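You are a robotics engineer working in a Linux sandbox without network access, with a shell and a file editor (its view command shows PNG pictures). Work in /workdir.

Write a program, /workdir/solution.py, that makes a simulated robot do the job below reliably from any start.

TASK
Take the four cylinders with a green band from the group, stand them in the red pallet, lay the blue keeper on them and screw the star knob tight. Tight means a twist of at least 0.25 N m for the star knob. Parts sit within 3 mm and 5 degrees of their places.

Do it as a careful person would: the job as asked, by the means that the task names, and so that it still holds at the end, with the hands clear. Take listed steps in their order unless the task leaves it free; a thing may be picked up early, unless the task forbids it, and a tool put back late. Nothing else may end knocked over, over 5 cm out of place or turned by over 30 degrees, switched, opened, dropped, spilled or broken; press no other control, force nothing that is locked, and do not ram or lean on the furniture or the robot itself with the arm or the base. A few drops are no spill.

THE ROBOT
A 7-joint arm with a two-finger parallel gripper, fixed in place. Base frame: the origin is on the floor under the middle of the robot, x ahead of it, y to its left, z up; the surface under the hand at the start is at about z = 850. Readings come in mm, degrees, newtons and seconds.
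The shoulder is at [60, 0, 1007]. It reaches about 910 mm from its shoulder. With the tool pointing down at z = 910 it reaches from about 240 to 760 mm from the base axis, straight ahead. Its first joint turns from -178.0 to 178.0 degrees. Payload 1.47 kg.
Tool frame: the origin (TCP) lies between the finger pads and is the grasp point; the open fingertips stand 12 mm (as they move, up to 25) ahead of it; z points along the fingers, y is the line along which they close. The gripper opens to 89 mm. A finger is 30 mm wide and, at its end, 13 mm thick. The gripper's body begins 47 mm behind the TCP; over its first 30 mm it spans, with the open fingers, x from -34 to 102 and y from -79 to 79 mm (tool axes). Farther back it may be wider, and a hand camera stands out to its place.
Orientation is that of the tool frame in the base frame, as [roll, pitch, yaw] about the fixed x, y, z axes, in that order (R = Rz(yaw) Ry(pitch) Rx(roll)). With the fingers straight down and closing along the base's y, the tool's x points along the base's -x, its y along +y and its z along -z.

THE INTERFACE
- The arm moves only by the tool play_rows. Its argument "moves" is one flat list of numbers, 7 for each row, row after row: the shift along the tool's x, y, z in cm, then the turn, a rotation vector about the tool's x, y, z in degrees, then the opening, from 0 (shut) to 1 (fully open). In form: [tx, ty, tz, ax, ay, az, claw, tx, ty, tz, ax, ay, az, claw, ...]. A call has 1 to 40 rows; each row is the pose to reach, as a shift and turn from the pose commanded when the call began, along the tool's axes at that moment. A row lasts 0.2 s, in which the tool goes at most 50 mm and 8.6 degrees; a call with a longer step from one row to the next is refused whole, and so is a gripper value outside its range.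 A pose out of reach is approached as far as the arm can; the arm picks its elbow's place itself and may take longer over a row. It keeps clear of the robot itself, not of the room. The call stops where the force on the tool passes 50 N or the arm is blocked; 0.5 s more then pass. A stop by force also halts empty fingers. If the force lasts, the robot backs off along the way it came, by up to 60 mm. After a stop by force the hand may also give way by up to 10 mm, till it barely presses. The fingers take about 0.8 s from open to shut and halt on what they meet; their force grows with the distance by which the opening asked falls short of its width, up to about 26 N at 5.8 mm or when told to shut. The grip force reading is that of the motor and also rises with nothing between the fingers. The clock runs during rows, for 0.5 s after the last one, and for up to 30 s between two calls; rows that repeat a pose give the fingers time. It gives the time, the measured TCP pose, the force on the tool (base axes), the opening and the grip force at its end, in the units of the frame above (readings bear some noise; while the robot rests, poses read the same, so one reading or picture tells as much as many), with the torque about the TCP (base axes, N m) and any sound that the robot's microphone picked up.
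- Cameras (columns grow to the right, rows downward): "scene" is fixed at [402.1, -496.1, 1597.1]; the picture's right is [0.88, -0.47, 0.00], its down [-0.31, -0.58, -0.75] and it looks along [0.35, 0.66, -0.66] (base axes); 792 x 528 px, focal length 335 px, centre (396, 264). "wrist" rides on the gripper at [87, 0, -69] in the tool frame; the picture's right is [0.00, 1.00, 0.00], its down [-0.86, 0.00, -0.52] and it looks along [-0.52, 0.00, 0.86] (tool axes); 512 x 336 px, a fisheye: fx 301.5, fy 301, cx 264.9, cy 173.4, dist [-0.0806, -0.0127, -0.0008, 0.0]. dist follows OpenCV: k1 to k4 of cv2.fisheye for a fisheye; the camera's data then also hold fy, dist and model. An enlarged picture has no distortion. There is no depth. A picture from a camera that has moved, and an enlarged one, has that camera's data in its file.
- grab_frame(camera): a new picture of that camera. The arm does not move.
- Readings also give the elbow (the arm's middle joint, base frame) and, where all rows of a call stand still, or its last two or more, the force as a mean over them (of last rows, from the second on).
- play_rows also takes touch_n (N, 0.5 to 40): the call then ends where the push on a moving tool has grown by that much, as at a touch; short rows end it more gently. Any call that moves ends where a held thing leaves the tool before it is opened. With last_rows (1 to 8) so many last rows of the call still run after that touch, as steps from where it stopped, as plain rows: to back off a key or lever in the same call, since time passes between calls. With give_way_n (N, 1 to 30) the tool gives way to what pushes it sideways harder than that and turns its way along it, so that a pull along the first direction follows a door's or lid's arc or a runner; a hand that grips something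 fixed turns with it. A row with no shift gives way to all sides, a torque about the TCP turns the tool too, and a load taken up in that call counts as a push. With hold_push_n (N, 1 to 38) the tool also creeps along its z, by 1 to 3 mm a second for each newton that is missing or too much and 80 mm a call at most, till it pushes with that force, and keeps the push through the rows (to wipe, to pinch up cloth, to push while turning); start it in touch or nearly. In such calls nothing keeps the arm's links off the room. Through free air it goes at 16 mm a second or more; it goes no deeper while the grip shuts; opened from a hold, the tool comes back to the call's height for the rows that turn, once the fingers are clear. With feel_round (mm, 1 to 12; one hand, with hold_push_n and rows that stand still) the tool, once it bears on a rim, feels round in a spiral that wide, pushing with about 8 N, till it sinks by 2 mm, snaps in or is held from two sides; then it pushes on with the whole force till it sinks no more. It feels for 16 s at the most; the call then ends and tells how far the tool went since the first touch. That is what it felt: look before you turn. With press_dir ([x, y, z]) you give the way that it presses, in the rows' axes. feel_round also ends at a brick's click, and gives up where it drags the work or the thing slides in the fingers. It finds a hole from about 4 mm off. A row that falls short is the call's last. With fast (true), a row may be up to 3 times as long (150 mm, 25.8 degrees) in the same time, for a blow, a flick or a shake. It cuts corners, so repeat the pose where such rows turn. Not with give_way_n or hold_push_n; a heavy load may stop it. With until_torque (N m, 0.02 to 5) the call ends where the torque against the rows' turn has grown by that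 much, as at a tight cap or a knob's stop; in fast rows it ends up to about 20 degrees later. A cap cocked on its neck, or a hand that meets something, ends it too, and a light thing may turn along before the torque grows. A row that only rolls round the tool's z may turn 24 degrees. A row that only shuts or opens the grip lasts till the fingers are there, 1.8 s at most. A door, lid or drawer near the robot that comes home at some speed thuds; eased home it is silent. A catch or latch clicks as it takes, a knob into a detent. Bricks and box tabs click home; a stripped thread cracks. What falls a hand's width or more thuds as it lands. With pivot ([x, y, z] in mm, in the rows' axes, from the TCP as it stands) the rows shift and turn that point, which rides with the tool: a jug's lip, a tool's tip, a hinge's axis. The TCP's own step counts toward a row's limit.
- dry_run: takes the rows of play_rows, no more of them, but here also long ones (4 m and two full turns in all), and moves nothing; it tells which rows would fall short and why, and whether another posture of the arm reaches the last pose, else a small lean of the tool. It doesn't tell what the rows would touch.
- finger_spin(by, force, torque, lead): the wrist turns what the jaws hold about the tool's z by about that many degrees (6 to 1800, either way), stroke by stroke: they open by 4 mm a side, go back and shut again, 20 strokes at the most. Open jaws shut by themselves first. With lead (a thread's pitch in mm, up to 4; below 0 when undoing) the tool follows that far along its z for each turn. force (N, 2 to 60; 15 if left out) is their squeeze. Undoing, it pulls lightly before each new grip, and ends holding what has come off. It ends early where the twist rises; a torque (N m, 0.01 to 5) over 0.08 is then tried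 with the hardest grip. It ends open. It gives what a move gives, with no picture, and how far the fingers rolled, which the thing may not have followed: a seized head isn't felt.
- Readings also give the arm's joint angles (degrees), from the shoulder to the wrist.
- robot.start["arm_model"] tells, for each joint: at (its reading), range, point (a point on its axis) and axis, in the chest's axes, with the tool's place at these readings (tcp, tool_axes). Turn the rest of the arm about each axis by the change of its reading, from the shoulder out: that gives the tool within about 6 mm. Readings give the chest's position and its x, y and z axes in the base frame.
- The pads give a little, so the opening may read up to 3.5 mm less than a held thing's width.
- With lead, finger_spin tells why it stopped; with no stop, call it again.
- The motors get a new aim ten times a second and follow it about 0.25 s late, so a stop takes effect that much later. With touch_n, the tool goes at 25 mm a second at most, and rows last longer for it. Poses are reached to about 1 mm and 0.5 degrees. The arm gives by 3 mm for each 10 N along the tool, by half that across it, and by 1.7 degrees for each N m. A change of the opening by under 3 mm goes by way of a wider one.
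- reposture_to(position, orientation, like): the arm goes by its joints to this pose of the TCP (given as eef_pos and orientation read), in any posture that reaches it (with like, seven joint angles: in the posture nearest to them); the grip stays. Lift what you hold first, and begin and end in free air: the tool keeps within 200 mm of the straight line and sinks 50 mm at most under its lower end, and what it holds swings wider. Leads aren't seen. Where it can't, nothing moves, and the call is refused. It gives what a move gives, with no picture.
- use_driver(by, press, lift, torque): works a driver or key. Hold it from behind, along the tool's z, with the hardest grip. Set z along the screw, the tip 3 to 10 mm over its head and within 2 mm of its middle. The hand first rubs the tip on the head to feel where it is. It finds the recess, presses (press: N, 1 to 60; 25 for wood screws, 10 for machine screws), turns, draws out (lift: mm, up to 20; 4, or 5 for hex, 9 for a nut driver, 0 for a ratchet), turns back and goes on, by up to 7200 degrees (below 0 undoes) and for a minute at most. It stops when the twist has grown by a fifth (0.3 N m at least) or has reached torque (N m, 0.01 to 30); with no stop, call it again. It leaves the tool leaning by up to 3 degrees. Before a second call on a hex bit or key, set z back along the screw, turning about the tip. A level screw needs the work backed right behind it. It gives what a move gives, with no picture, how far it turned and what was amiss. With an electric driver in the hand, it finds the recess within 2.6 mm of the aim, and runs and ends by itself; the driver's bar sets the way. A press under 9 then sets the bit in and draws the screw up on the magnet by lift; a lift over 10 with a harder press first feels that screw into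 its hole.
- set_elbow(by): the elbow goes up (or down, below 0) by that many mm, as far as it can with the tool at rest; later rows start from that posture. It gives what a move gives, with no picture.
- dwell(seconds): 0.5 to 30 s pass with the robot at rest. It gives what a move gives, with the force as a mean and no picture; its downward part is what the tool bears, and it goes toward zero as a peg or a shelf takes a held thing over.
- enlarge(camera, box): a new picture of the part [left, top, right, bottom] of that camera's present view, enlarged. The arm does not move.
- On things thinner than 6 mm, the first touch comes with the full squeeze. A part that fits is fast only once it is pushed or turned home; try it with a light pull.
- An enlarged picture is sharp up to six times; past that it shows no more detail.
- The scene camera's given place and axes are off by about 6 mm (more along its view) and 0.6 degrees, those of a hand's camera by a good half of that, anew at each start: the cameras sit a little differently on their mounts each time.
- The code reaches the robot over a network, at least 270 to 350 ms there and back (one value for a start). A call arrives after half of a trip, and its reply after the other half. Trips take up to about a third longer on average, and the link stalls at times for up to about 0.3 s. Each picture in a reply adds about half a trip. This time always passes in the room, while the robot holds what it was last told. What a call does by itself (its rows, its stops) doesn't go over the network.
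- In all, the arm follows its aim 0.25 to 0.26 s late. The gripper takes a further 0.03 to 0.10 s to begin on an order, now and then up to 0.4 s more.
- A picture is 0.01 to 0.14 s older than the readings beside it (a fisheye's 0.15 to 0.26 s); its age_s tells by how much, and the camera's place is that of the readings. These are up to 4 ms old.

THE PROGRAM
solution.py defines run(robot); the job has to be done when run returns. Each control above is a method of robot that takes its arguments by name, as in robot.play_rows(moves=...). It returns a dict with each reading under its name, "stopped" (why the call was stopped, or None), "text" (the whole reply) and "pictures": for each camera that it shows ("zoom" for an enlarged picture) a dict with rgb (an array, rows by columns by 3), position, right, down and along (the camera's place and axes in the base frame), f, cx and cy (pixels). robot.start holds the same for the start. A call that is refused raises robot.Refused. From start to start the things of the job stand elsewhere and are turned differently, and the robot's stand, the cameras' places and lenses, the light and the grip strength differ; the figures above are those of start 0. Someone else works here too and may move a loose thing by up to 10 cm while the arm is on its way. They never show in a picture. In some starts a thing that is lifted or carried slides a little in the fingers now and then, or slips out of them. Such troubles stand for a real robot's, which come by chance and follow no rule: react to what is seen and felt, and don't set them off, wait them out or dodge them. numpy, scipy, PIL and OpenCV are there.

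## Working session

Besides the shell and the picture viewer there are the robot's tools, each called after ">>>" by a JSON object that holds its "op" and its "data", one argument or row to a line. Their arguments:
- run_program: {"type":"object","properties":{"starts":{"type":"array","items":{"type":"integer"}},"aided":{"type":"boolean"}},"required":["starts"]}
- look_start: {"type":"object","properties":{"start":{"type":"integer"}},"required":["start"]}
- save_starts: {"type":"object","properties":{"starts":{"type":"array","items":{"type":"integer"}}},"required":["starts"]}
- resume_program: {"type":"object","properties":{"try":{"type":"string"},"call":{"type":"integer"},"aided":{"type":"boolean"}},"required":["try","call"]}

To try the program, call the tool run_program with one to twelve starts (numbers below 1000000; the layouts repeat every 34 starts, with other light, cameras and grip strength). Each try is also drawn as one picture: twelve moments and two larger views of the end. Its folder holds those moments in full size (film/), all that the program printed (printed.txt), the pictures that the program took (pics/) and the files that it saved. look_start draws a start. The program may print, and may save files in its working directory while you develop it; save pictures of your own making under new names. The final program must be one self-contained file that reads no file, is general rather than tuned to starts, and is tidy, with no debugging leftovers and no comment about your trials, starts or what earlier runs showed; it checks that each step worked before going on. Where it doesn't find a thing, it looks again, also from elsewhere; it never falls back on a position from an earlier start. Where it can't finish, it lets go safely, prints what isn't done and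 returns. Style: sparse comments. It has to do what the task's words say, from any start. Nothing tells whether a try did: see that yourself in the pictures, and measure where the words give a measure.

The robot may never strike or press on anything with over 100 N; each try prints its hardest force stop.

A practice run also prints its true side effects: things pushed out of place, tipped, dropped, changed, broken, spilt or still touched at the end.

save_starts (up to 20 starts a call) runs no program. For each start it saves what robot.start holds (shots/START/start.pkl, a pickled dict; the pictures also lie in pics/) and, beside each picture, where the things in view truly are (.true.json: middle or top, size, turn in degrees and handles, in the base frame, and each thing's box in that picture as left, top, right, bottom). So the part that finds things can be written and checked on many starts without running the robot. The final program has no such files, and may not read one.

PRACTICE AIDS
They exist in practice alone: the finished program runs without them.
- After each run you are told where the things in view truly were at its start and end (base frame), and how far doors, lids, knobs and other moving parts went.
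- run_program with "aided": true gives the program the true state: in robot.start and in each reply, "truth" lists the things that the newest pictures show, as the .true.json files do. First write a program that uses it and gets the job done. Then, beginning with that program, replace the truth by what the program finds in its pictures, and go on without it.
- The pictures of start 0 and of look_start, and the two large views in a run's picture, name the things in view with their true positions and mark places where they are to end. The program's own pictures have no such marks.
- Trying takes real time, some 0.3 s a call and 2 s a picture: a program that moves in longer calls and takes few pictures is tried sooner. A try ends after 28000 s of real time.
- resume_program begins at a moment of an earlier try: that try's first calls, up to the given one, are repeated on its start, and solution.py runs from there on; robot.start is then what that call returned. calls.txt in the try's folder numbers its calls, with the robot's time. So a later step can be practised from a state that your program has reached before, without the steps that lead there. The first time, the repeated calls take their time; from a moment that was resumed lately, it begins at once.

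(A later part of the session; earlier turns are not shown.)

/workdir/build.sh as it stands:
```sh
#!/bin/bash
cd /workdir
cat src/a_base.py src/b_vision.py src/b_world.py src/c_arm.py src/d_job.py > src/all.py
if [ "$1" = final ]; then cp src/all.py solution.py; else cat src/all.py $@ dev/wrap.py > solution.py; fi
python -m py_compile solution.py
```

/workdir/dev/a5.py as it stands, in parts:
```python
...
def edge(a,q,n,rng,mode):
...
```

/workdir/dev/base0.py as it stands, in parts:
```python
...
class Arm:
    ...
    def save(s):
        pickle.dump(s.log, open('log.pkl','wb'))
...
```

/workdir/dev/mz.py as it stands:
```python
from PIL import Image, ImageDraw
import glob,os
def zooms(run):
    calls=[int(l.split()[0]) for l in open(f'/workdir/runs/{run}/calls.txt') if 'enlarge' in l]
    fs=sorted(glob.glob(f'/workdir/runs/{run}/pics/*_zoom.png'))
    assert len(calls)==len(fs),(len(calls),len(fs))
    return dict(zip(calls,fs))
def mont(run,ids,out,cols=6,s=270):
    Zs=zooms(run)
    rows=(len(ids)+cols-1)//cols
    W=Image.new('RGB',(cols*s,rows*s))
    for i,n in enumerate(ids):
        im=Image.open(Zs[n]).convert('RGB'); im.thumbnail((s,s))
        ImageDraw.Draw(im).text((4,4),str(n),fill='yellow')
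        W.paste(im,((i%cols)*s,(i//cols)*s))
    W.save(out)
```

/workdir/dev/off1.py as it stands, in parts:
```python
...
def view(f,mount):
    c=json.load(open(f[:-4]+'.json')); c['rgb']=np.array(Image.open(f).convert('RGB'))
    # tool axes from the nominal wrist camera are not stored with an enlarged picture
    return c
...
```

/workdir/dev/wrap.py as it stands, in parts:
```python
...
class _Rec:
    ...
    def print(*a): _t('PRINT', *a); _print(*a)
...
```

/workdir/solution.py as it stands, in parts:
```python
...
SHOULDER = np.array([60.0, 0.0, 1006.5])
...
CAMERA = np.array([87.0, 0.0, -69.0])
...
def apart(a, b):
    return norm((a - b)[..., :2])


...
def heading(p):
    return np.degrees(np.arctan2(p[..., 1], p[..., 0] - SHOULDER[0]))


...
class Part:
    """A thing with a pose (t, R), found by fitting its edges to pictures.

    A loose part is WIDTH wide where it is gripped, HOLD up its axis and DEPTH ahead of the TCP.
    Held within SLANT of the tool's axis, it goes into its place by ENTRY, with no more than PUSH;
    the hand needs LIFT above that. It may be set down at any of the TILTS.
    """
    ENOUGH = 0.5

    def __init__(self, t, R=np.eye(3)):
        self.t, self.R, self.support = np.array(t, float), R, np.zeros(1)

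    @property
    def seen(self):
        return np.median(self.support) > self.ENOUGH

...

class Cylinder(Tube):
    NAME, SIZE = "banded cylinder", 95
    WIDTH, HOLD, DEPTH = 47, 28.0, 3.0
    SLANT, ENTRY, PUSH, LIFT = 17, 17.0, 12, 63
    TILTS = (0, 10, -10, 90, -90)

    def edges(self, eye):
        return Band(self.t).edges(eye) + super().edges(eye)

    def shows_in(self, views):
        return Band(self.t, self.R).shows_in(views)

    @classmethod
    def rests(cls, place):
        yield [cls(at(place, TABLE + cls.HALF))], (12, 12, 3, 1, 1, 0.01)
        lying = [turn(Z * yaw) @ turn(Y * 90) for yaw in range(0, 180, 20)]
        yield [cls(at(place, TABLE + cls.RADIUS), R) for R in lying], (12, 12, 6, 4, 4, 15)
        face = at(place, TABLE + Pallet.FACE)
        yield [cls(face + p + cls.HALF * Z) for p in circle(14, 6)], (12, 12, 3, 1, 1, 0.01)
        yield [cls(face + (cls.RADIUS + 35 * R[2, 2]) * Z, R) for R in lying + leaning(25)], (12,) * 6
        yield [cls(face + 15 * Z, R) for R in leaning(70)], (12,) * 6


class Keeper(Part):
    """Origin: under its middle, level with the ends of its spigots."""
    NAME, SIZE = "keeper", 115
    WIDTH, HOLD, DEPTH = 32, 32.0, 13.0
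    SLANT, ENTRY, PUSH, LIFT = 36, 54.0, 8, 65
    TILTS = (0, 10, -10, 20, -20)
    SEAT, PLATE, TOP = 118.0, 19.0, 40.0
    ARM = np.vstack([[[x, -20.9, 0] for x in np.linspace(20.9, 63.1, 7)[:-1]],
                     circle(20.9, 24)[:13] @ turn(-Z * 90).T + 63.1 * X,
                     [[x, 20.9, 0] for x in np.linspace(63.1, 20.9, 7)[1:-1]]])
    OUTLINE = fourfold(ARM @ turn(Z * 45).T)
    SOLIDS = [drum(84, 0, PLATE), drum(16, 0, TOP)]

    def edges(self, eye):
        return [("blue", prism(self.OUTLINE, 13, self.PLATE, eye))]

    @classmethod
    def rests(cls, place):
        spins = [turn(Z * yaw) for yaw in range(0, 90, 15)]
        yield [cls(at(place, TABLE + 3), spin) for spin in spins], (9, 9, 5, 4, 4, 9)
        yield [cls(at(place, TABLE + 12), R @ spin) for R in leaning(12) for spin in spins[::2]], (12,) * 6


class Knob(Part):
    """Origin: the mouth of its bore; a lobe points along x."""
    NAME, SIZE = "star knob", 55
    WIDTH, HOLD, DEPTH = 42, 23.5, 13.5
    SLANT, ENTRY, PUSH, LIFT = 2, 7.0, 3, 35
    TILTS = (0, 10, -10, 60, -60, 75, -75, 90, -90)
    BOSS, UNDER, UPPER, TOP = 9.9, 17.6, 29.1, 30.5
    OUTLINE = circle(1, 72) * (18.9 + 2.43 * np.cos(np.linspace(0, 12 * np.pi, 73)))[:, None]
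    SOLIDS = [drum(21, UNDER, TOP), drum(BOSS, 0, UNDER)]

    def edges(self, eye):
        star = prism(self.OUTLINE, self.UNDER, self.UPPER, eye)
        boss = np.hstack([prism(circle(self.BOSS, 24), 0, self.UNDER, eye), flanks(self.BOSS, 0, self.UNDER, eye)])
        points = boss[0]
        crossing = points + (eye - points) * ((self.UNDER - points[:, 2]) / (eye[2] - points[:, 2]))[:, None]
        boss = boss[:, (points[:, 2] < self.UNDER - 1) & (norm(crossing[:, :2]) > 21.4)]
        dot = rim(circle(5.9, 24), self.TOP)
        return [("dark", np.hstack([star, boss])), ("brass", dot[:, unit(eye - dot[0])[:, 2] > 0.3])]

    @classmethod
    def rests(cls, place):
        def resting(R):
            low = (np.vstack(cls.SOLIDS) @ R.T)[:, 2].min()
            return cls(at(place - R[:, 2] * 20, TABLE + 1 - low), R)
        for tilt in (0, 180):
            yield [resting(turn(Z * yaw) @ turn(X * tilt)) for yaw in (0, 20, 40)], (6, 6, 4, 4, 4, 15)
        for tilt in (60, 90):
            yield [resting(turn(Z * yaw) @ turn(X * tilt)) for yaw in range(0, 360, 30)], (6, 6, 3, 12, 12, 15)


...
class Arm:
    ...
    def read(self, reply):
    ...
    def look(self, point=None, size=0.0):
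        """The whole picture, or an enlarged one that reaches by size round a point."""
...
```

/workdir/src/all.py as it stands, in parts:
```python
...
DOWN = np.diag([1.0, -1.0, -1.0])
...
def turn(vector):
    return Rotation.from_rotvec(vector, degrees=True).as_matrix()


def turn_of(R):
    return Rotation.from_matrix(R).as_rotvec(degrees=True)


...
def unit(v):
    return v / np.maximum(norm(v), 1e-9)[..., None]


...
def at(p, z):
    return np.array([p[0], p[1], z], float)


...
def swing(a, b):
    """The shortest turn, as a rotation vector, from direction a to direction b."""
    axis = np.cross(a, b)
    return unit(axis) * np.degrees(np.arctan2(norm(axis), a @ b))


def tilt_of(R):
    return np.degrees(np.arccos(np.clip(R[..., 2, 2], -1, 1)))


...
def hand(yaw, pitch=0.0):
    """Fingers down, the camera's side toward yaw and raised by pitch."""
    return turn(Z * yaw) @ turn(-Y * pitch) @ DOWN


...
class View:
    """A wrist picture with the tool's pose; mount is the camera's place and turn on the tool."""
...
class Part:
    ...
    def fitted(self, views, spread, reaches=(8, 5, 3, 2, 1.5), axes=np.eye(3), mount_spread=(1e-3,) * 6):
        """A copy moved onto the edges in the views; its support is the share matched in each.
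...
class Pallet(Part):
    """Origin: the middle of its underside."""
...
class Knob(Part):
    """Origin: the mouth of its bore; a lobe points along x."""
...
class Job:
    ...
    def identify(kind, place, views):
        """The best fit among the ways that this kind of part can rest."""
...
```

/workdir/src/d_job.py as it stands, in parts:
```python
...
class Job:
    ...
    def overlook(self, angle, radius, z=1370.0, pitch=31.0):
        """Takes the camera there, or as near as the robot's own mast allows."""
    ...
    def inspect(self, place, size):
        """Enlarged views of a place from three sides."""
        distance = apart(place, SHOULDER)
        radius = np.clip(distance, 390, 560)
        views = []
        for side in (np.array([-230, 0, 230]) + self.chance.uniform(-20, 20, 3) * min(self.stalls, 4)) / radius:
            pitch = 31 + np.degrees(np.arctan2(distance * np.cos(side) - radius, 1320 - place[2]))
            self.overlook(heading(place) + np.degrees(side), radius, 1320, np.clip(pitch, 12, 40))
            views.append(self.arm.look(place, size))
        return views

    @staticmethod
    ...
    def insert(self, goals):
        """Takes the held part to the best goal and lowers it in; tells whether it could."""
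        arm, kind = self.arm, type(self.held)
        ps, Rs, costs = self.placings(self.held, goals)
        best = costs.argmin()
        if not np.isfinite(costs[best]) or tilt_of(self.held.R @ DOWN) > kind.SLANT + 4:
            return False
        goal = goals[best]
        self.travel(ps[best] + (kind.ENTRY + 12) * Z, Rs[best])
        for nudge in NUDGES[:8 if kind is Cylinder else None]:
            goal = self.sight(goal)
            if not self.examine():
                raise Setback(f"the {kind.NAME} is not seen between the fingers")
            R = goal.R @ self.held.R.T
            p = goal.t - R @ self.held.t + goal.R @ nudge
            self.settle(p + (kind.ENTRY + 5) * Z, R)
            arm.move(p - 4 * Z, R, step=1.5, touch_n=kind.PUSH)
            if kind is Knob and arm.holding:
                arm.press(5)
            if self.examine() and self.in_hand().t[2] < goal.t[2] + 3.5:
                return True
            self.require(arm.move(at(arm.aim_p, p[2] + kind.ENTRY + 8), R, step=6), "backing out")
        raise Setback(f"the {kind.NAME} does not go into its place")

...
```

View /workdir/dev/o.png

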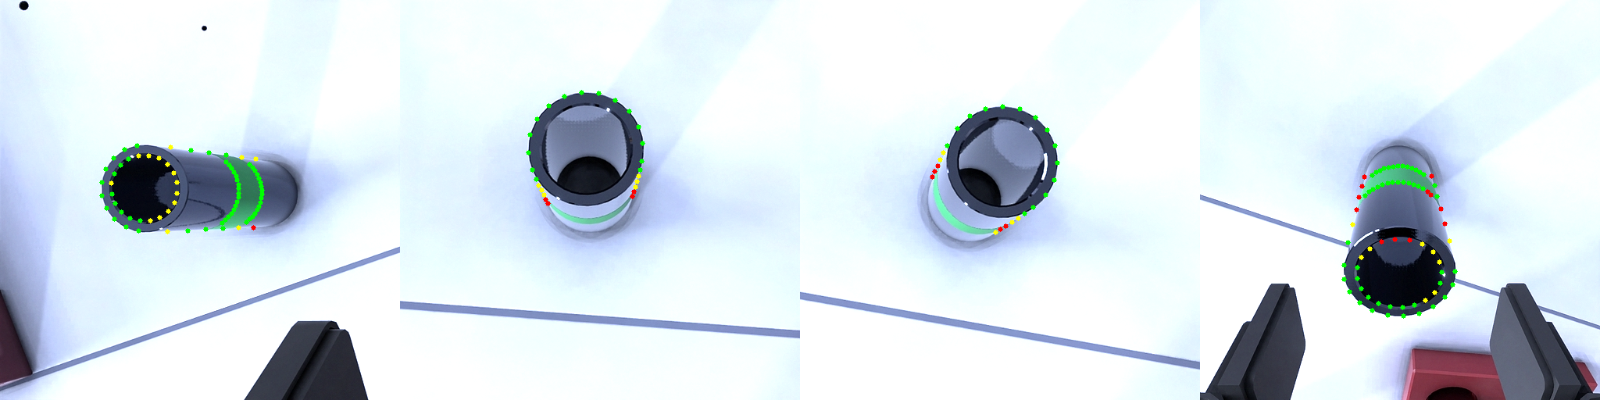

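```bash
cd /workdir && python - <<'E'
def sub(f,a,b):
    s=open(f).read(); assert s.count(a)==1,(f,a,s.count(a)); open(f,'w').write(s.replace(a,b))
sub('src/d_job.py','''        """Enlarged views of a place from three sides."""
        distance = apart(place, SHOULDER)
        radius = np.clip(distance, 390, 560)
        views = []
        for side in (np.array([-230, 0, 230]) + self.chance.uniform(-20, 20, 3) * min(self.stalls, 4)) / radius:
            pitch = 31 + np.degrees(np.arctan2(distance * np.cos(side) - radius, 1320 - place[2]))
            self.overlook(heading(place) + np.degrees(side), radius, 1320, np.clip(pitch, 12, 40))
            views.append(self.arm.look(place, size))
        return views
''','''        """Enlarged views of a place from three sides; a fourth side stands in where the mast blocks one."""
        arm, distance = self.arm, apart(place, SHOULDER)
        radii = np.clip(distance + np.array([0, 0, 0, 170]) * np.sign(475 - distance), 390, 560)
        sides = np.array([-230, 0, 230, -160]) + self.chance.uniform(-20, 20, 4) * min(self.stalls, 4)
        views = []
        for side, radius in zip(sides / radii, radii):
            pitch = 31 + np.degrees(np.arctan2(distance * np.cos(side) - radius, 1320 - place[2]))
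            self.overlook(heading(place) + np.degrees(side), radius, 1320, np.clip(pitch, 12, 40))
            if not views or apart(arm.p + arm.R @ CAMERA, views[-1].eye) > 90:
                views.append(arm.look(place, size))
            if len(views) == 3:
                break
        return views
''')
sub('src/d_job.py','goal.t[2] + 3.5:\n                return True\n            self.require','goal.t[2] + kind.PROUD:\n                return True\n            self.require')
import glob
f=[g for g in glob.glob('src/b_*.py') if 'class Cylinder' in open(g).read()][0]
sub(f,'''    Held within SLANT of the tool's axis, it goes into its place by ENTRY, with no more than PUSH;
    the hand needs LIFT above that. It may be set down at any of the TILTS.
''','''    Held within SLANT of the tool's axis, it goes into its place by ENTRY, with no more than PUSH;
    the hand needs LIFT above that. If it then stands more than PROUD too high, it has caught on
    an edge. It may be set down at any of the TILTS.
''')
sub(f,'SLANT, ENTRY, PUSH, LIFT = 17, 17.0, 12, 63','SLANT, ENTRY, PUSH, LIFT, PROUD = 17, 17.0, 12, 63, 7.5')
sub(f,'SLANT, ENTRY, PUSH, LIFT = 36, 54.0, 8, 65','SLANT, ENTRY, PUSH, LIFT, PROUD = 36, 54.0, 8, 65, 3.5')
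sub(f,'SLANT, ENTRY, PUSH, LIFT = 2, 7.0, 3, 35','SLANT, ENTRY, PUSH, LIFT, PROUD = 2, 7.0, 3, 35, 3.5')
E
./build.sh final && diff dev/final_candidate_1.py solution.py | grep -c '^[<>]'; cp solution.py dev/final_candidate_2.py; md5sum solution.py; python -c "
print([(s,s%34) for s in (244,256,262,239,240,242,243,245,246,248,249,251)])"
```

```text
25
a877ccdb4638c9101e49e69e2a581298  solution.py
[(244, 6), (256, 18), (262, 24), (239, 1), (240, 2), (242, 4), (243, 5), (245, 7), (246, 8), (248, 10), (249, 11), (251, 13)]
```

>>> {"op": "run_program", "data": {
  "starts": [244,256,262,239,240,242,243,245,246,248,249,251],
  "aided": false
}}

```text
start 244: the program ran to its end; ended at 966 s after 369 calls; force stops 0; side effects: none; picture: runs/037_start244/film.png
truly, at the start (base frame, mm): transfer pallet middle [192.0, 398.0, 936.0], turned 105.0 degrees; banded cylinder middle [-7.0, 744.0, 909.0], turned 146.0 degrees; banded cylinder middle [112.0, 634.0, 909.0], turned 133.0 degrees; banded cylinder middle [372.0, 352.0, 909.0], turned -116.0 degrees; banded cylinder middle [166.0, 554.0, 909.0], turned 161.0 degrees; keeper cross middle [448.0, 613.0, 872.0], turned -133.0 degrees; star knob middle [557.0, 399.0, 865.0], turned 97.0 degrees; keeper tray middle [502.0, 503.0, 857.0], turned 3.0 degrees
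truly, at the end (base frame, mm): transfer pallet middle [192.0, 398.0, 936.0], turned 105.0 degrees; banded cylinder middle [161.0, 343.0, 921.0], turned 116.0 degrees; banded cylinder middle [137.0, 430.0, 921.0], turned -178.0 degrees; banded cylinder middle [224.0, 452.0, 921.0], turned -136.0 degrees; banded cylinder middle [247.0, 366.0, 921.0], turned -19.0 degrees; keeper cross middle [192.0, 398.0, 988.0], turned -165.0 degrees; star knob middle [192.0, 398.0, 1023.0], turned -167.0 degrees
Done: four cylinders and the keeper are on the pallet, and the knob is tight.

start 256: the program ran to its end; ended at 845 s after 374 calls; force stops 0; side effects: none; picture: runs/037_start256/film.png
truly, at the start (base frame, mm): transfer pallet middle [268.0, 325.0, 936.0], turned -62.0 degrees; banded cylinder middle [312.0, 615.0, 909.0], turned 61.0 degrees; banded cylinder middle [449.0, 420.0, 909.0], turned 136.0 degrees; banded cylinder middle [533.0, 356.0, 909.0], turned -105.0 degrees; banded cylinder middle [420.0, 546.0, 909.0], turned 33.0 degrees; keeper cross middle [477.0, 157.0, 873.0], turned 65.0 degrees; star knob middle [592.0, 294.0, 865.0], turned -56.0 degrees; keeper tray middle [597.0, 93.0, 857.0], turned -47.0 degrees
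truly, at the end (base frame, mm): transfer pallet middle [268.0, 325.0, 936.0], turned -62.0 degrees; banded cylinder middle [248.0, 264.0, 921.0], turned 11.0 degrees; banded cylinder middle [286.0, 386.0, 921.0], turned 115.0 degrees; banded cylinder middle [328.0, 306.0, 921.0], turned -165.0 degrees; banded cylinder middle [207.0, 344.0, 921.0], turned 104.0 degrees; keeper cross middle [267.0, 326.0, 988.0], turned 28.0 degrees; star knob middle [432.0, 369.0, 865.0], turned 69.0 degrees; black cylinder middle [596.0, 408.0, 909.0], turned 66.0 degrees; black cylinder middle [594.0, 481.0, 909.0], turned 29.0 degrees; black cylinder middle [670.0, 407.0, 909.0], turned 103.0 degrees; black cylinder middle [590.0, 554.0, 909.0], turned -8.0 degrees; black cylinder middle [666.0, 482.0, 909.0], turned 140.0 degrees; black cylinder middle [590.0, 630.0, 909.0], turned -45.0 degrees; keeper tray middle [596.0, 93.0, 857.0], turned -46.0 degrees
Setback: the star knob has left the fingers.
Setback: there is no free spot for the star knob.
Setback: there is no free spot for the star knob.
Setback: there is no free spot for the star knob.
Setback: there is no free spot for the star knob.
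Setback: there is no free spot for the star knob.
Setback: there is no free spot for the star knob.
Setback: there is no free spot for the star knob.
Setback: there is no free spot for the star knob.
Setback: there is no free spot for the star knob.
Not done: the knob.

start 262: the program ran to its end; ended at 975 s after 354 calls; force stops 0; side effects: none; picture: runs/037_start262/film.png
truly, at the start (base frame, mm): transfer pallet middle [261.0, 262.0, 936.0], turned -135.0 degrees; banded cylinder middle [357.0, 547.0, 909.0], turned 137.0 degrees; banded cylinder middle [412.0, 500.0, 909.0], turned 42.0 degrees; banded cylinder middle [591.0, 276.0, 909.0], turned 43.0 degrees; banded cylinder middle [119.0, 393.0, 909.0], turned -140.0 degrees; keeper cross middle [487.0, 9.0, 873.0], turned 143.0 degrees; star knob middle [646.0, 101.0, 869.0], turned 91.0 degrees; keeper tray middle [543.0, 102.0, 857.0], turned -35.0 degrees
truly, at the end (base frame, mm): transfer pallet middle [261.0, 262.0, 936.0], turned -135.0 degrees; banded cylinder middle [262.0, 198.0, 921.0], turned 16.0 degrees; banded cylinder middle [198.0, 261.0, 921.0], turned 92.0 degrees; banded cylinder middle [324.0, 262.0, 921.0], turned 3.0 degrees; banded cylinder middle [259.0, 325.0, 921.0], turned -137.0 degrees; keeper cross middle [261.0, 262.0, 988.0], turned 135.0 degrees; star knob middle [261.0, 262.0, 1023.0], turned 173.0 degrees
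Done: four cylinders and the keeper are on the pallet, and the knob is tight.

start 239: the program ran to its end; ended at 1303 s after 510 calls; force stops 0; side effects: none; picture: runs/037_start239/film.png
truly, at the start (base frame, mm): transfer pallet middle [193.0, 303.0, 936.0], turned 124.0 degrees; banded cylinder middle [199.0, 616.0, 909.0], turned 163.0 degrees; banded cylinder middle [308.0, 452.0, 909.0], turned 119.0 degrees; banded cylinder middle [549.0, 353.0, 909.0], turned -140.0 degrees; banded cylinder middle [387.0, 568.0, 909.0], turned 128.0 degrees; keeper cross middle [468.0, 29.0, 873.0], turned 78.0 degrees; star knob middle [587.0, 293.0, 865.0], turned -169.0 degrees; black cylinder middle [490.0, 443.0, 909.0], turned 66.0 degrees; black cylinder middle [488.0, 516.0, 909.0], turned 29.0 degrees; black cylinder middle [564.0, 443.0, 909.0], turned 103.0 degrees; black cylinder middle [560.0, 517.0, 909.0], turned 140.0 degrees; black cylinder middle [485.0, 589.0, 909.0], turned -8.0 degrees; keeper tray middle [489.0, 121.0, 857.0], turned -34.0 degrees
truly, at the end (base frame, mm): transfer pallet middle [164.0, 346.0, 936.0], turned 125.0 degrees; banded cylinder middle [101.0, 357.0, 921.0], turned -132.0 degrees; banded cylinder middle [173.0, 409.0, 921.0], turned 118.0 degrees; banded cylinder middle [226.0, 334.0, 921.0], turned 130.0 degrees; banded cylinder middle [153.0, 282.0, 921.0], turned 148.0 degrees; keeper cross middle [163.0, 346.0, 988.0], turned 125.0 degrees; star knob middle [164.0, 346.0, 1023.0], turned -46.0 degrees
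Setback: the views of the pallet do not agree.
Setback: the views of the pallet do not agree.
Setback: the views of the pallet do not agree.
Setback: the views of the pallet do not agree.
Setback: the views of the pallet do not agree.
Done: four cylinders and the keeper are on the pallet, and the knob is tight.

start 240: the program ran to its end; ended at 1020 s after 386 calls; force stops 0; side effects: none; picture: runs/037_start240/film.png
truly, at the start (base frame, mm): transfer pallet middle [133.0, 344.0, 936.0], turned 76.0 degrees; banded cylinder middle [337.0, 660.0, 909.0], turned 108.0 degrees; banded cylinder middle [401.0, 495.0, 909.0], turned -24.0 degrees; banded cylinder middle [332.0, 283.0, 909.0], turned 34.0 degrees; banded cylinder middle [408.0, 361.0, 909.0], turned 69.0 degrees; keeper cross middle [551.0, -24.0, 872.0], turned -145.0 degrees; star knob middle [354.0, 168.0, 865.0], turned 48.0 degrees; black cylinder middle [525.0, 408.0, 909.0], turned 66.0 degrees; black cylinder middle [599.0, 407.0, 909.0], turned 103.0 degrees; keeper tray middle [550.0, 120.0, 857.0], turned -62.0 degrees; black cylinder middle [523.0, 481.0, 909.0], turned 29.0 degrees; black cylinder middle [596.0, 482.0, 909.0], turned 140.0 degrees; black cylinder middle [520.0, 554.0, 909.0], turned -8.0 degrees
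truly, at the end (base frame, mm): transfer pallet middle [133.0, 344.0, 936.0], turned 76.0 degrees; banded cylinder middle [78.0, 310.0, 921.0], turned 39.0 degrees; banded cylinder middle [102.0, 398.0, 921.0], turned 36.0 degrees; banded cylinder middle [166.0, 288.0, 921.0], turned -56.0 degrees; banded cylinder middle [188.0, 376.0, 921.0], turned 99.0 degrees; keeper cross middle [134.0, 344.0, 988.0], turned -14.0 degrees; star knob middle [133.0, 344.0, 1023.0], turned 84.0 degrees; black cylinder middle [525.0, 408.0, 909.0], turned 66.0 degrees; black cylinder middle [523.0, 481.0, 909.0], turned 29.0 degrees; black cylinder middle [520.0, 554.0, 909.0], turned -8.0 degrees
Done: four cylinders and the keeper are on the pallet, and the knob is tight.

start 242: the program ran to its end; ended at 966 s after 367 calls; force stops 0; side effects: none; picture: runs/037_start242/film.png
truly, at the start (base frame, mm): transfer pallet middle [264.0, 272.0, 936.0], turned 138.0 degrees; banded cylinder middle [443.0, 509.0, 909.0], turned -70.0 degrees; banded cylinder middle [500.0, 293.0, 909.0], turned 99.0 degrees; banded cylinder middle [399.0, 366.0, 909.0], turned -48.0 degrees; banded cylinder middle [278.0, 523.0, 909.0], turned -47.0 degrees; keeper cross middle [492.0, 41.0, 874.0], turned -57.0 degrees; star knob middle [634.0, 220.0, 865.0], turned -112.0 degrees
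truly, at the end (base frame, mm): transfer pallet middle [264.0, 272.0, 936.0], turned 138.0 degrees; banded cylinder middle [267.0, 208.0, 921.0], turned 168.0 degrees; banded cylinder middle [328.0, 277.0, 921.0], turned 79.0 degrees; banded cylinder middle [261.0, 335.0, 921.0], turned -59.0 degrees; banded cylinder middle [200.0, 270.0, 921.0], turned 36.0 degrees; keeper cross middle [264.0, 272.0, 988.0], turned 48.0 degrees; star knob middle [264.0, 272.0, 1023.0], turned -6.0 degrees
Done: four cylinders and the keeper are on the pallet, and the knob is tight.

start 243: the program ran to its end; ended at 984 s after 354 calls; force stops 0; side effects: none; picture: runs/037_start243/film.png
truly, at the start (base frame, mm): transfer pallet middle [260.0, 256.0, 936.0], turned 151.0 degrees; banded cylinder middle [330.0, 563.0, 909.0], turned -174.0 degrees; banded cylinder middle [481.0, 322.0, 909.0], turned -24.0 degrees; banded cylinder middle [433.0, 578.0, 909.0], turned 148.0 degrees; banded cylinder middle [325.0, 453.0, 909.0], turned 18.0 degrees; keeper cross middle [497.0, 0.0, 873.0], turned 55.0 degrees; star knob middle [718.0, 163.0, 865.0], turned -125.0 degrees; black cylinder middle [560.0, 372.0, 909.0], turned 66.0 degrees; keeper tray middle [552.0, 67.0, 857.0], turned -39.0 degrees; black cylinder middle [559.0, 446.0, 909.0], turned 29.0 degrees; black cylinder middle [634.0, 372.0, 909.0], turned 103.0 degrees
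truly, at the end (base frame, mm): transfer pallet middle [260.0, 256.0, 936.0], turned 151.0 degrees; banded cylinder middle [277.0, 194.0, 921.0], turned 53.0 degrees; banded cylinder middle [241.0, 316.0, 921.0], turned 36.0 degrees; banded cylinder middle [198.0, 238.0, 921.0], turned 47.0 degrees; banded cylinder middle [320.0, 273.0, 921.0], turned -33.0 degrees; keeper cross middle [259.0, 256.0, 988.0], turned 61.0 degrees; star knob middle [260.0, 256.0, 1023.0], turned -67.0 degrees
Done: four cylinders and the keeper are on the pallet, and the knob is tight.

start 245: the program ran to its end; ended at 955 s after 361 calls; force stops 0; side effects: none; picture: runs/037_start245/film.png
truly, at the start (base frame, mm): transfer pallet middle [207.0, 319.0, 936.0], turned 112.0 degrees; banded cylinder middle [379.0, 664.0, 909.0], turned -28.0 degrees; banded cylinder middle [345.0, 527.0, 909.0], turned -24.0 degrees; banded cylinder middle [434.0, 438.0, 909.0], turned 26.0 degrees; banded cylinder middle [258.0, 645.0, 909.0], turned -167.0 degrees; keeper cross middle [590.0, 336.0, 872.0], turned 76.0 degrees; star knob middle [466.0, 136.0, 865.0], turned 71.0 degrees; black cylinder middle [490.0, 514.0, 909.0], turned 66.0 degrees; keeper tray middle [511.0, 237.0, 857.0], turned -48.0 degrees; black cylinder middle [488.0, 587.0, 909.0], turned 29.0 degrees
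truly, at the end (base frame, mm): transfer pallet middle [207.0, 319.0, 936.0], turned 112.0 degrees; banded cylinder middle [182.0, 260.0, 921.0], turned -66.0 degrees; banded cylinder middle [265.0, 294.0, 921.0], turned -64.0 degrees; banded cylinder middle [231.0, 377.0, 921.0], turned 6.0 degrees; banded cylinder middle [149.0, 343.0, 921.0], turned 153.0 degrees; keeper cross middle [207.0, 319.0, 988.0], turned 22.0 degrees; star knob middle [207.0, 319.0, 1023.0], turned -175.0 degrees
Done: four cylinders and the keeper are on the pallet, and the knob is tight.

start 246: the program ran to its end; ended at 955 s after 364 calls; force stops 0; side effects: none; picture: runs/037_start246/film.png
truly, at the start (base frame, mm): transfer pallet middle [299.0, 201.0, 936.0], turned 67.0 degrees; banded cylinder middle [269.0, 483.0, 909.0], turned 21.0 degrees; banded cylinder middle [342.0, 424.0, 909.0], turned -49.0 degrees; banded cylinder middle [449.0, 336.0, 909.0], turned -77.0 degrees; banded cylinder middle [454.0, 536.0, 909.0], turned 7.0 degrees; keeper cross middle [501.0, 60.0, 874.0], turned -33.0 degrees; star knob middle [643.0, 92.0, 865.0], turned 68.0 degrees; keeper tray middle [530.0, 41.0, 857.0], turned -33.0 degrees; black cylinder middle [560.0, 372.0, 909.0], turned 66.0 degrees
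truly, at the end (base frame, mm): transfer pallet middle [299.0, 201.0, 936.0], turned 67.0 degrees; banded cylinder middle [324.0, 142.0, 921.0], turned -170.0 degrees; banded cylinder middle [358.0, 224.0, 921.0], turned -129.0 degrees; banded cylinder middle [275.0, 260.0, 921.0], turned 24.0 degrees; banded cylinder middle [239.0, 178.0, 921.0], turned -104.0 degrees; keeper cross middle [299.0, 201.0, 988.0], turned -23.0 degrees; star knob middle [299.0, 201.0, 1023.0], turned 164.0 degrees
Done: four cylinders and the keeper are on the pallet, and the knob is tight.

start 248: the program ran to its end; ended at 975 s after 358 calls; force stops 0; side effects: none; picture: runs/037_start248/film.png
truly, at the start (base frame, mm): transfer pallet middle [211.0, 271.0, 936.0], turned 24.0 degrees; banded cylinder middle [417.0, 525.0, 909.0], turned -156.0 degrees; banded cylinder middle [461.0, 323.0, 909.0], turned 25.0 degrees; banded cylinder middle [324.0, 570.0, 909.0], turned -120.0 degrees; banded cylinder middle [399.0, 394.0, 909.0], turned -111.0 degrees; keeper cross middle [569.0, -18.0, 872.0], turned -141.0 degrees; star knob middle [648.0, 145.0, 869.0], turned 0.0 degrees; black cylinder middle [525.0, 408.0, 909.0], turned 66.0 degrees; black cylinder middle [523.0, 481.0, 909.0], turned 29.0 degrees; black cylinder middle [599.0, 407.0, 909.0], turned 103.0 degrees; keeper tray middle [580.0, 118.0, 857.0], turned -54.0 degrees; black cylinder middle [596.0, 482.0, 909.0], turned 140.0 degrees; black cylinder middle [520.0, 554.0, 909.0], turned -8.0 degrees
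truly, at the end (base frame, mm): transfer pallet middle [211.0, 271.0, 936.0], turned 24.0 degrees; banded cylinder middle [188.0, 212.0, 921.0], turned -74.0 degrees; banded cylinder middle [151.0, 295.0, 921.0], turned 104.0 degrees; banded cylinder middle [234.0, 330.0, 921.0], turned -68.0 degrees; banded cylinder middle [270.0, 248.0, 921.0], turned 99.0 degrees; keeper cross middle [211.0, 272.0, 988.0], turned -156.0 degrees; star knob middle [211.0, 271.0, 1023.0], turned 123.0 degrees
Done: four cylinders and the keeper are on the pallet, and the knob is tight.

start 249: the program ran to its end; ended at 935 s after 364 calls; force stops 0; side effects: none; picture: runs/037_start249/film.png
truly, at the start (base frame, mm): transfer pallet middle [286.0, 281.0, 936.0], turned -57.0 degrees; banded cylinder middle [294.0, 567.0, 909.0], turned 48.0 degrees; banded cylinder middle [254.0, 480.0, 909.0], turned -144.0 degrees; banded cylinder middle [396.0, 411.0, 909.0], turned -94.0 degrees; banded cylinder middle [450.0, 344.0, 909.0], turned 150.0 degrees; keeper cross middle [381.0, 46.0, 872.0], turned -79.0 degrees; star knob middle [617.0, 317.0, 865.0], turned -45.0 degrees; black cylinder middle [523.0, 481.0, 909.0], turned 29.0 degrees; black cylinder middle [525.0, 408.0, 909.0], turned 66.0 degrees; black cylinder middle [520.0, 554.0, 909.0], turned -8.0 degrees; black cylinder middle [519.0, 630.0, 909.0], turned -45.0 degrees; black cylinder middle [596.0, 482.0, 909.0], turned 140.0 degrees; black cylinder middle [599.0, 407.0, 909.0], turned 103.0 degrees
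truly, at the end (base frame, mm): transfer pallet middle [286.0, 281.0, 936.0], turned -57.0 degrees; banded cylinder middle [272.0, 220.0, 921.0], turned -159.0 degrees; banded cylinder middle [299.0, 344.0, 921.0], turned -157.0 degrees; banded cylinder middle [225.0, 295.0, 921.0], turned 90.0 degrees; banded cylinder middle [347.0, 268.0, 921.0], turned 46.0 degrees; keeper cross middle [286.0, 281.0, 988.0], turned -58.0 degrees; star knob middle [286.0, 281.0, 1023.0], turned 174.0 degrees
Done: four cylinders and the keeper are on the pallet, and the knob is tight.

start 251: the program ran to its end; ended at 1074 s after 407 calls; force stops 0; side effects: none; picture: runs/037_start251/film.png
truly, at the start (base frame, mm): transfer pallet middle [373.0, 291.0, 936.0], turned -168.0 degrees; banded cylinder middle [636.0, 489.0, 909.0], turned 95.0 degrees; banded cylinder middle [625.0, 89.0, 909.0], turned 76.0 degrees; banded cylinder middle [545.0, 268.0, 909.0], turned 61.0 degrees; banded cylinder middle [636.0, 262.0, 909.0], turned 91.0 degrees; keeper cross middle [349.0, -25.0, 874.0], turned -121.0 degrees; star knob middle [574.0, -8.0, 865.0], turned 153.0 degrees; keeper tray middle [386.0, 18.0, 857.0], turned -78.0 degrees; black cylinder middle [660.0, 167.0, 909.0], turned 21.0 degrees; black cylinder middle [712.0, 114.0, 909.0], turned 58.0 degrees; black cylinder middle [710.0, 220.0, 909.0], turned -16.0 degrees
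truly, at the end (base frame, mm): transfer pallet middle [373.0, 291.0, 936.0], turned -168.0 degrees; banded cylinder middle [338.0, 236.0, 921.0], turned 106.0 degrees; banded cylinder middle [425.0, 255.0, 921.0], turned -14.0 degrees; banded cylinder middle [407.0, 344.0, 921.0], turned 111.0 degrees; banded cylinder middle [320.0, 325.0, 921.0], turned -99.0 degrees; keeper cross middle [373.0, 290.0, 988.0], turned -78.0 degrees; star knob middle [373.0, 291.0, 1023.0], turned -16.0 degrees
Setback: the keeper has left the fingers.
Done: four cylinders and the keeper are on the pallet, and the knob is tight.
```

View /workdir/runs/037_start256/film.png

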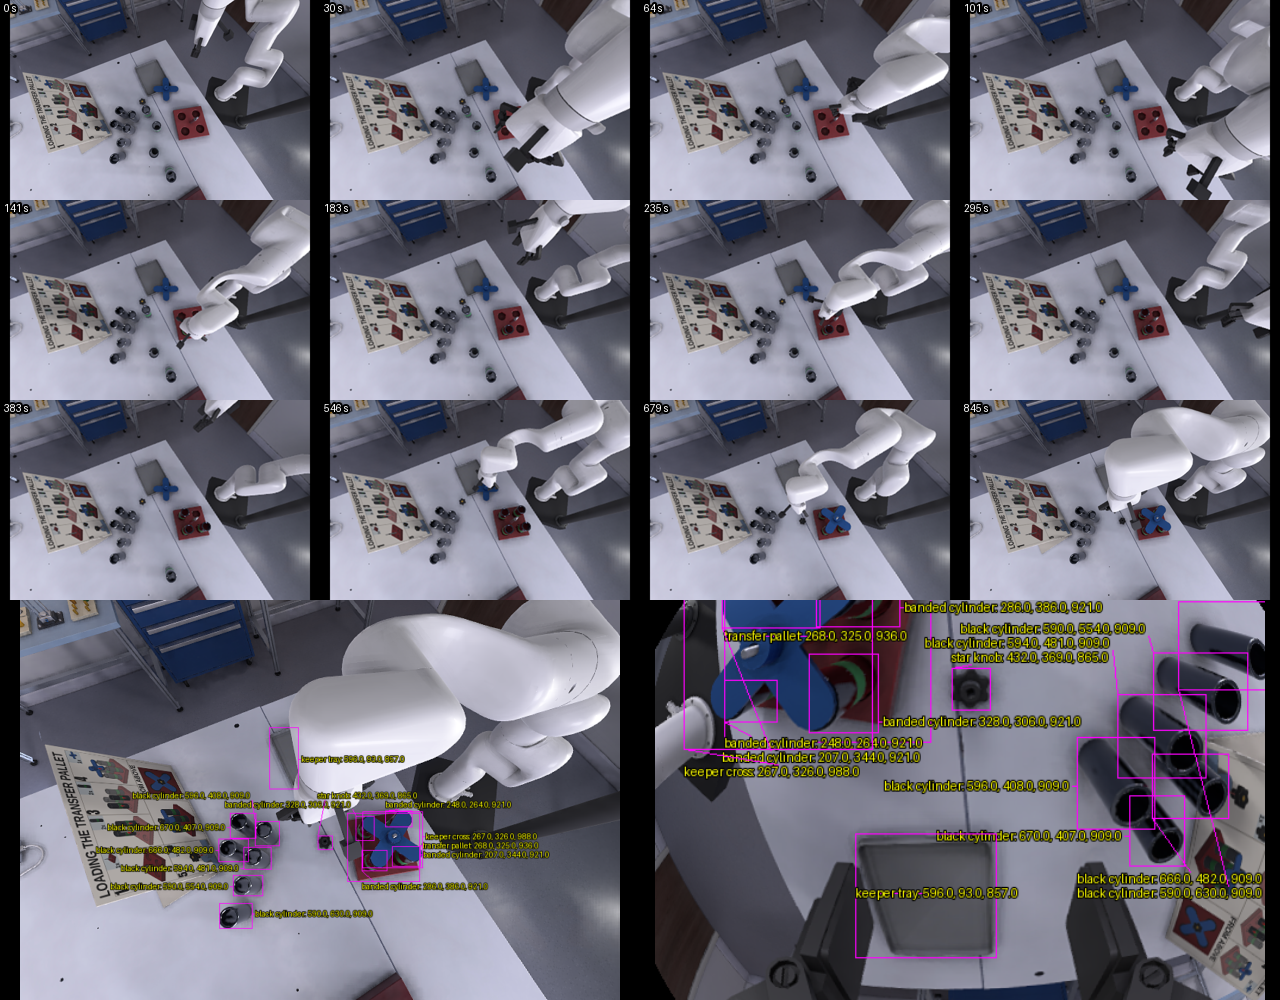

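```bash
cd /workdir && awk '{print $1,$2,$4}' runs/037_start256/calls.txt | sed -n '278,400p' | awk '{printf "%s:%d:%s ", $1,$2,substr($3,1,4)} END{print ""}'; echo; awk '{print $1,$2,$4}' runs/037_start239/calls.txt | sed -n '1,80p' | awk '{printf "%s:%d:%s ", $1,$2,substr($3,1,4)} END{print ""}'
```

```text
278:631:repo 279:631:enla 280:633:repo 281:633:enla 282:635:repo 283:636:enla 284:640:repo 285:641:enla 286:642:repo 287:643:enla 288:645:repo 289:646:enla 290:650:play 291:656:play 292:656:enla 293:658:play 294:659:play 295:661:play 296:664:play 297:666:play 298:669:play 299:669:enla 300:672:play 301:679:play 302:681:play 303:684:play 304:689:play 305:691:play 306:693:play 307:696:repo 308:696:grab 309:698:repo 310:698:grab 311:701:repo 312:701:grab 313:704:repo 314:704:grab 315:707:repo 316:707:grab 317:709:repo 318:710:grab 319:712:repo 320:713:grab 321:722:repo 322:723:enla 323:724:repo 324:725:enla 325:727:repo 326:727:enla 327:731:repo 328:731:enla 329:733:repo 330:734:enla 331:735:repo 332:738:repo 333:738:enla 334:743:repo 335:743:enla 336:746:repo 337:746:enla 338:748:repo 339:748:enla 340:752:play 341:758:play 342:758:enla 343:760:play 344:762:play 345:763:play 346:766:play 347:768:play 348:771:play 349:771:enla 350:774:play 351:775:enla 352:778:play 353:779:enla 354:782:play 355:782:enla 356:785:play 357:786:enla 358:789:play 359:789:enla 360:793:play 361:793:enla 362:796:play 363:797:enla 364:800:play 365:801:enla 366:804:play 367:804:enla 368:814:play 369:823:play 370:829:play 371:831:play 372:836:play 373:841:play 374:845:play 

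1:1:play 2:5:repo 3:5:grab 4:8:repo 5:8:grab 6:10:repo 7:11:grab 8:14:repo 9:14:grab 10:23:repo 11:23:grab 12:25:repo 13:25:grab 14:28:repo 15:28:grab 16:31:repo 17:31:grab 18:34:repo 19:34:grab 20:37:repo 21:37:grab 22:40:repo 23:40:grab 24:50:repo 25:50:enla 26:52:repo 27:52:enla 28:54:repo 29:54:enla 30:62:play 31:63:enla 32:68:play 33:69:enla 34:75:play 35:75:enla 36:81:play 37:81:enla 38:85:play 39:87:play 40:89:play 41:92:repo 42:93:grab 43:95:repo 44:95:grab 45:97:repo 46:97:grab 47:99:repo 48:99:grab 49:101:repo 50:102:grab 51:104:repo 52:104:grab 53:106:repo 54:106:grab 55:117:repo 56:117:enla 57:119:repo 58:119:enla 59:121:repo 60:121:enla 61:129:play 62:129:enla 63:135:play 64:135:enla 65:140:play 66:141:enla 67:146:play 68:147:enla 69:150:play 70:153:play 71:154:play 72:158:repo 73:158:grab 74:160:repo 75:160:grab 76:163:repo 77:163:grab 78:166:repo 79:166:grab 80:168:repo 
```

```bash
cd /workdir/dev && cat > off4.py <<'E'
from off1 import *
from mz import mont
A=np.array([[0,1,0],[-0.857,0,-0.515],[-0.515,0,0.857]])
def W(f,mount):
    c=view(f,mount)
    B=np.array([c['right'],c['down'],c['along']])
    R=Rotation.from_matrix(B.T@A).as_matrix()
    return View(c,np.array(c['position'])-R@CAMERA,R,mount)
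if __name__=='__main__':
    mount=np.r_[CAMERA,0,0,0]
    Zs=zooms('037_start256')
    for k in (292,299,342,349,351,367):
        v=W(Zs[k],mount); print(k,v.p,'tilt',tilt_of(v.R@DOWN).round(1),'z',v.R[:,2],'x',v.R[:,0])
    mont('037_start256',[292,299,328,330,333,335,337,339,342,349,351,367],'m1.png')
    Zs=zooms('037_start239'); ks=sorted(Zs)[:21]; print(ks)
    for k in ks[:14]:
        v=W(Zs[k],mount); print(k,v.p,v.eye,turn_of(v.R@DOWN))
    mont('037_start239',ks[:14],'m2.png',cols=7,s=230)
    a,b=Image.open('m1.png'),Image.open('m2.png')
    o=Image.new('RGB',(max(a.width,b.width),a.height+b.height)); o.paste(a,(0,0)); o.paste(b,(0,a.height)); o.save('o.png')
E
python off4.py
```

```text
292 [592.01 296.73 922.51] tilt 0.2 z [-0.  0. -1.] x [ 0.56 -0.83 -0.  ]
299 [592.4  293.39 915.17] tilt 0.2 z [ 0. -0. -1.] x [ 0.55 -0.83  0.  ]
342 [439.38 363.88 919.96] tilt 55.1 z [-0.54  0.61 -0.57] x [-0.38  0.43  0.82]
349 [439.77 362.67 916.16] tilt 55.1 z [-0.54  0.61 -0.57] x [-0.38  0.43  0.82]
351 [438.64 361.44 935.78] tilt 55.2 z [-0.54  0.62 -0.57] x [-0.38  0.43  0.82]
367 [ 439.21  361.38 1095.96] tilt 55.0 z [-0.54  0.62 -0.57] x [-0.38  0.43  0.82]
[25, 27, 29, 31, 33, 35, 37, 56, 58, 60, 62, 64, 66, 68, 87, 89, 91, 93, 95, 97, 99]
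25 [ 329.52  176.7  1232.24] [ 385.3  213.8 1320.8] [  4.03 -14.12  33.22]
27 [ 190.45  306.18 1224.49] [ 212.   356.5 1321.1] [ 12.91 -19.44  66.03]
29 [  66.3   320.86 1231.39] [  67.5  387.5 1320.2] [ 11.43 -11.58  88.47]
31 [ 188.29  300.5  1085.72] [ 221.1  220.  1154.8] [ -0.01  -0.06 -67.8 ]
33 [ 188.75  301.99 1085.98] [ 269.6  334.5 1154.8] [-0.14  0.09 21.81]
35 [ 188.62  300.91 1087.49] [ 156.6  381.8 1156.5] [  0.1    0.14 111.72]
37 [ 188.74  301.87 1086.19] [ 107.9  269.1 1154.9] [   0.27    0.04 -157.93]
56 [ 309.03  210.69 1228.4 ] [ 355.8  249.8 1321.2] [  6.56 -17.47  39.77]
58 [ 170.02  322.62 1218.58] [ 185.5  367.2 1319.1] [ 16.44 -22.89  69.67]
60 [  67.65  326.55 1227.59] [  68.8  388.7 1319.6] [ 13.7  -13.77  88.3 ]
62 [ 188.92  302.6  1085.88] [ 221.7  222.2 1155.1] [ -0.22  -0.04 -67.94]
64 [ 187.35  302.47 1085.53] [ 268.   336.2 1154. ] [-0.4   0.28 22.43]
66 [ 187.42  304.08 1085.68] [ 154.2  384.9 1154.2] [ -0.34   0.15 112.3 ]
68 [ 190.16  303.7  1086.42] [ 109.4  271.3 1155.4] [   0.07   -0.26 -157.99]
```

View /workdir/dev/o.png

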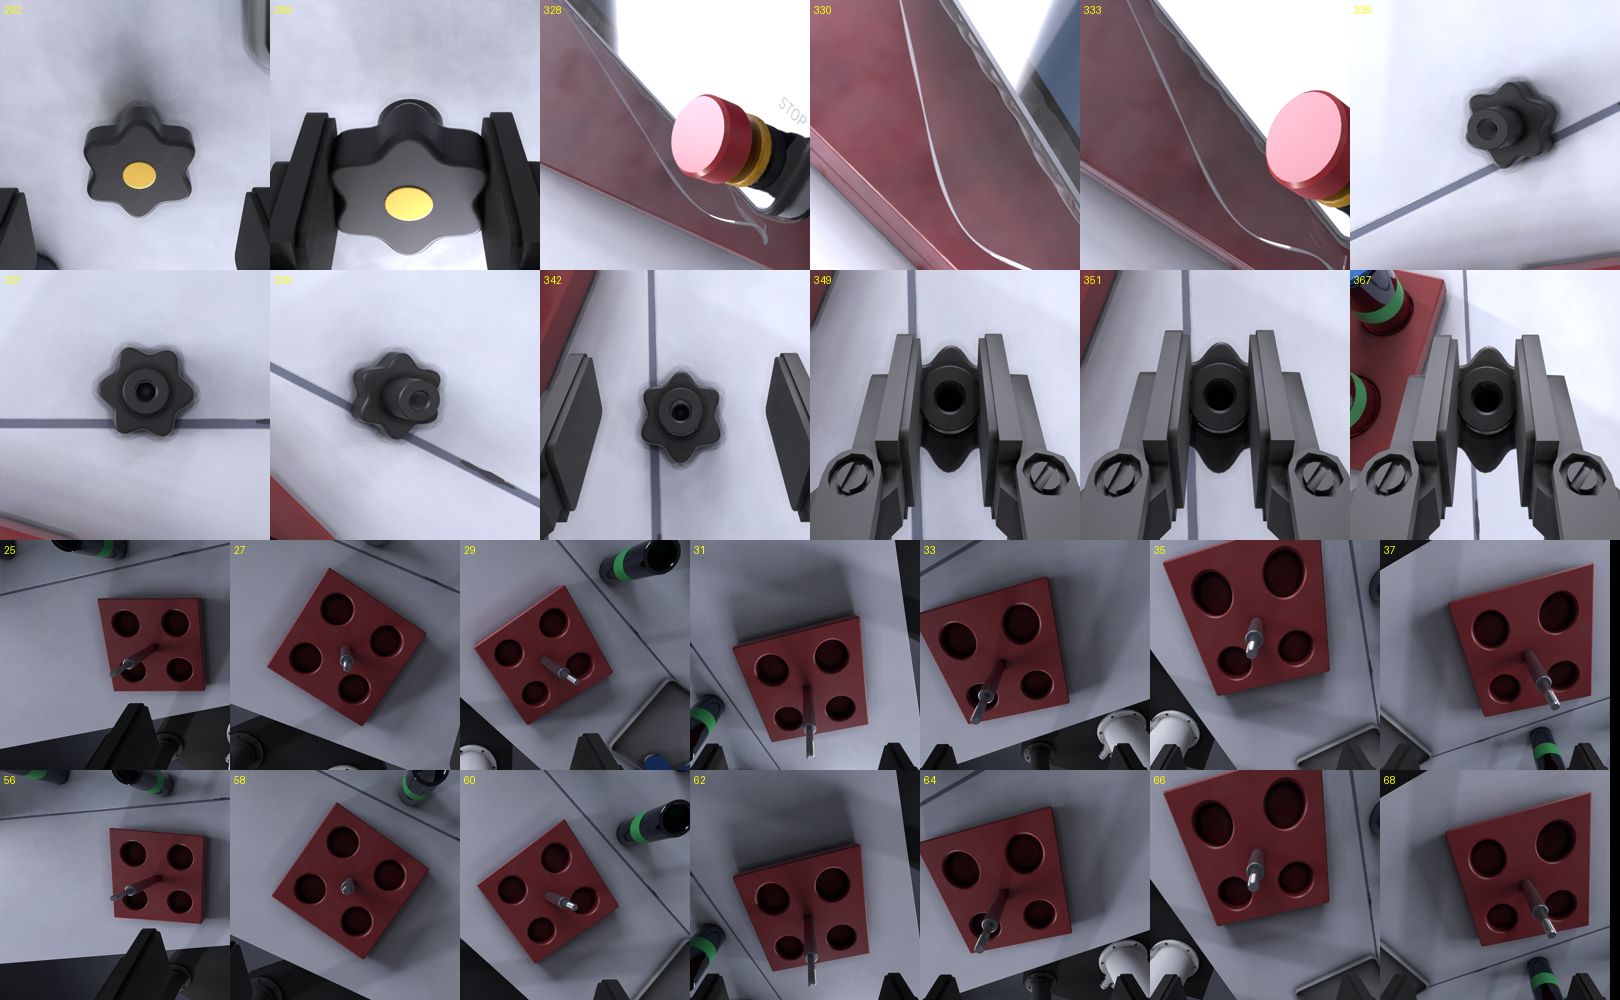

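```bash
cd /workdir/dev && cat > off5.py <<'E'
from off4 import *
import time
mount=np.r_[CAMERA,0,0,0]
Zs=zooms('037_start239')
known=Pallet((189,302,850),turn(Z*124))
for ids in ((56,58,60),(87,89,91)):
    vs=[W(Zs[k],mount) for k in ids]
    f=known.fitted(vs,Pallet.SPREAD); print('known',f.t,f.support,f.seen)
    t=time.time(); f=Job.identify(Pallet,at((165,340),850),vs); print('fresh',f.t,f.support,f.seen,time.time()-t)
# knob held upside down
rng=np.random.default_rng(0)
tool=hand(-48,55)
bad=[0,0]
for i in range(300):
    partR=turn(tool[:,1]*rng.normal(0,.5))@turn(tool[:,0]*rng.normal(0,.4))@turn(Z*rng.uniform(0,360))@DOWN
    heldR=tool.T@partR
    upright=turn(swing(partR[:,2],Z))@partR
    for j,fn in enumerate((lambda t: turn(unit(at(tool[:,1],0))*t)@upright, lambda t: upright@turn(heldR[1]*t))):
        bad[j]+= not any(tilt_of(fn(t)@heldR.T@DOWN)<=62 for t in Knob.TILTS)
print('no reachable tilt of 300: old, new',bad)
E
python off5.py
```

```text
known [188.81 302.79 850.02] [0.18 0.33 0.41] False
fresh [159.59 344.56 850.06] [0.88 0.66 0.76] True 0.2688934803009033
known [188.25 302.79 850.02] [0.19 0.36 0.39] True
fresh [159.37 344.04 850.04] [0.92 0.61 0.79] True 0.3111886978149414
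no reachable tilt of 300: old, new [98, 0]
```

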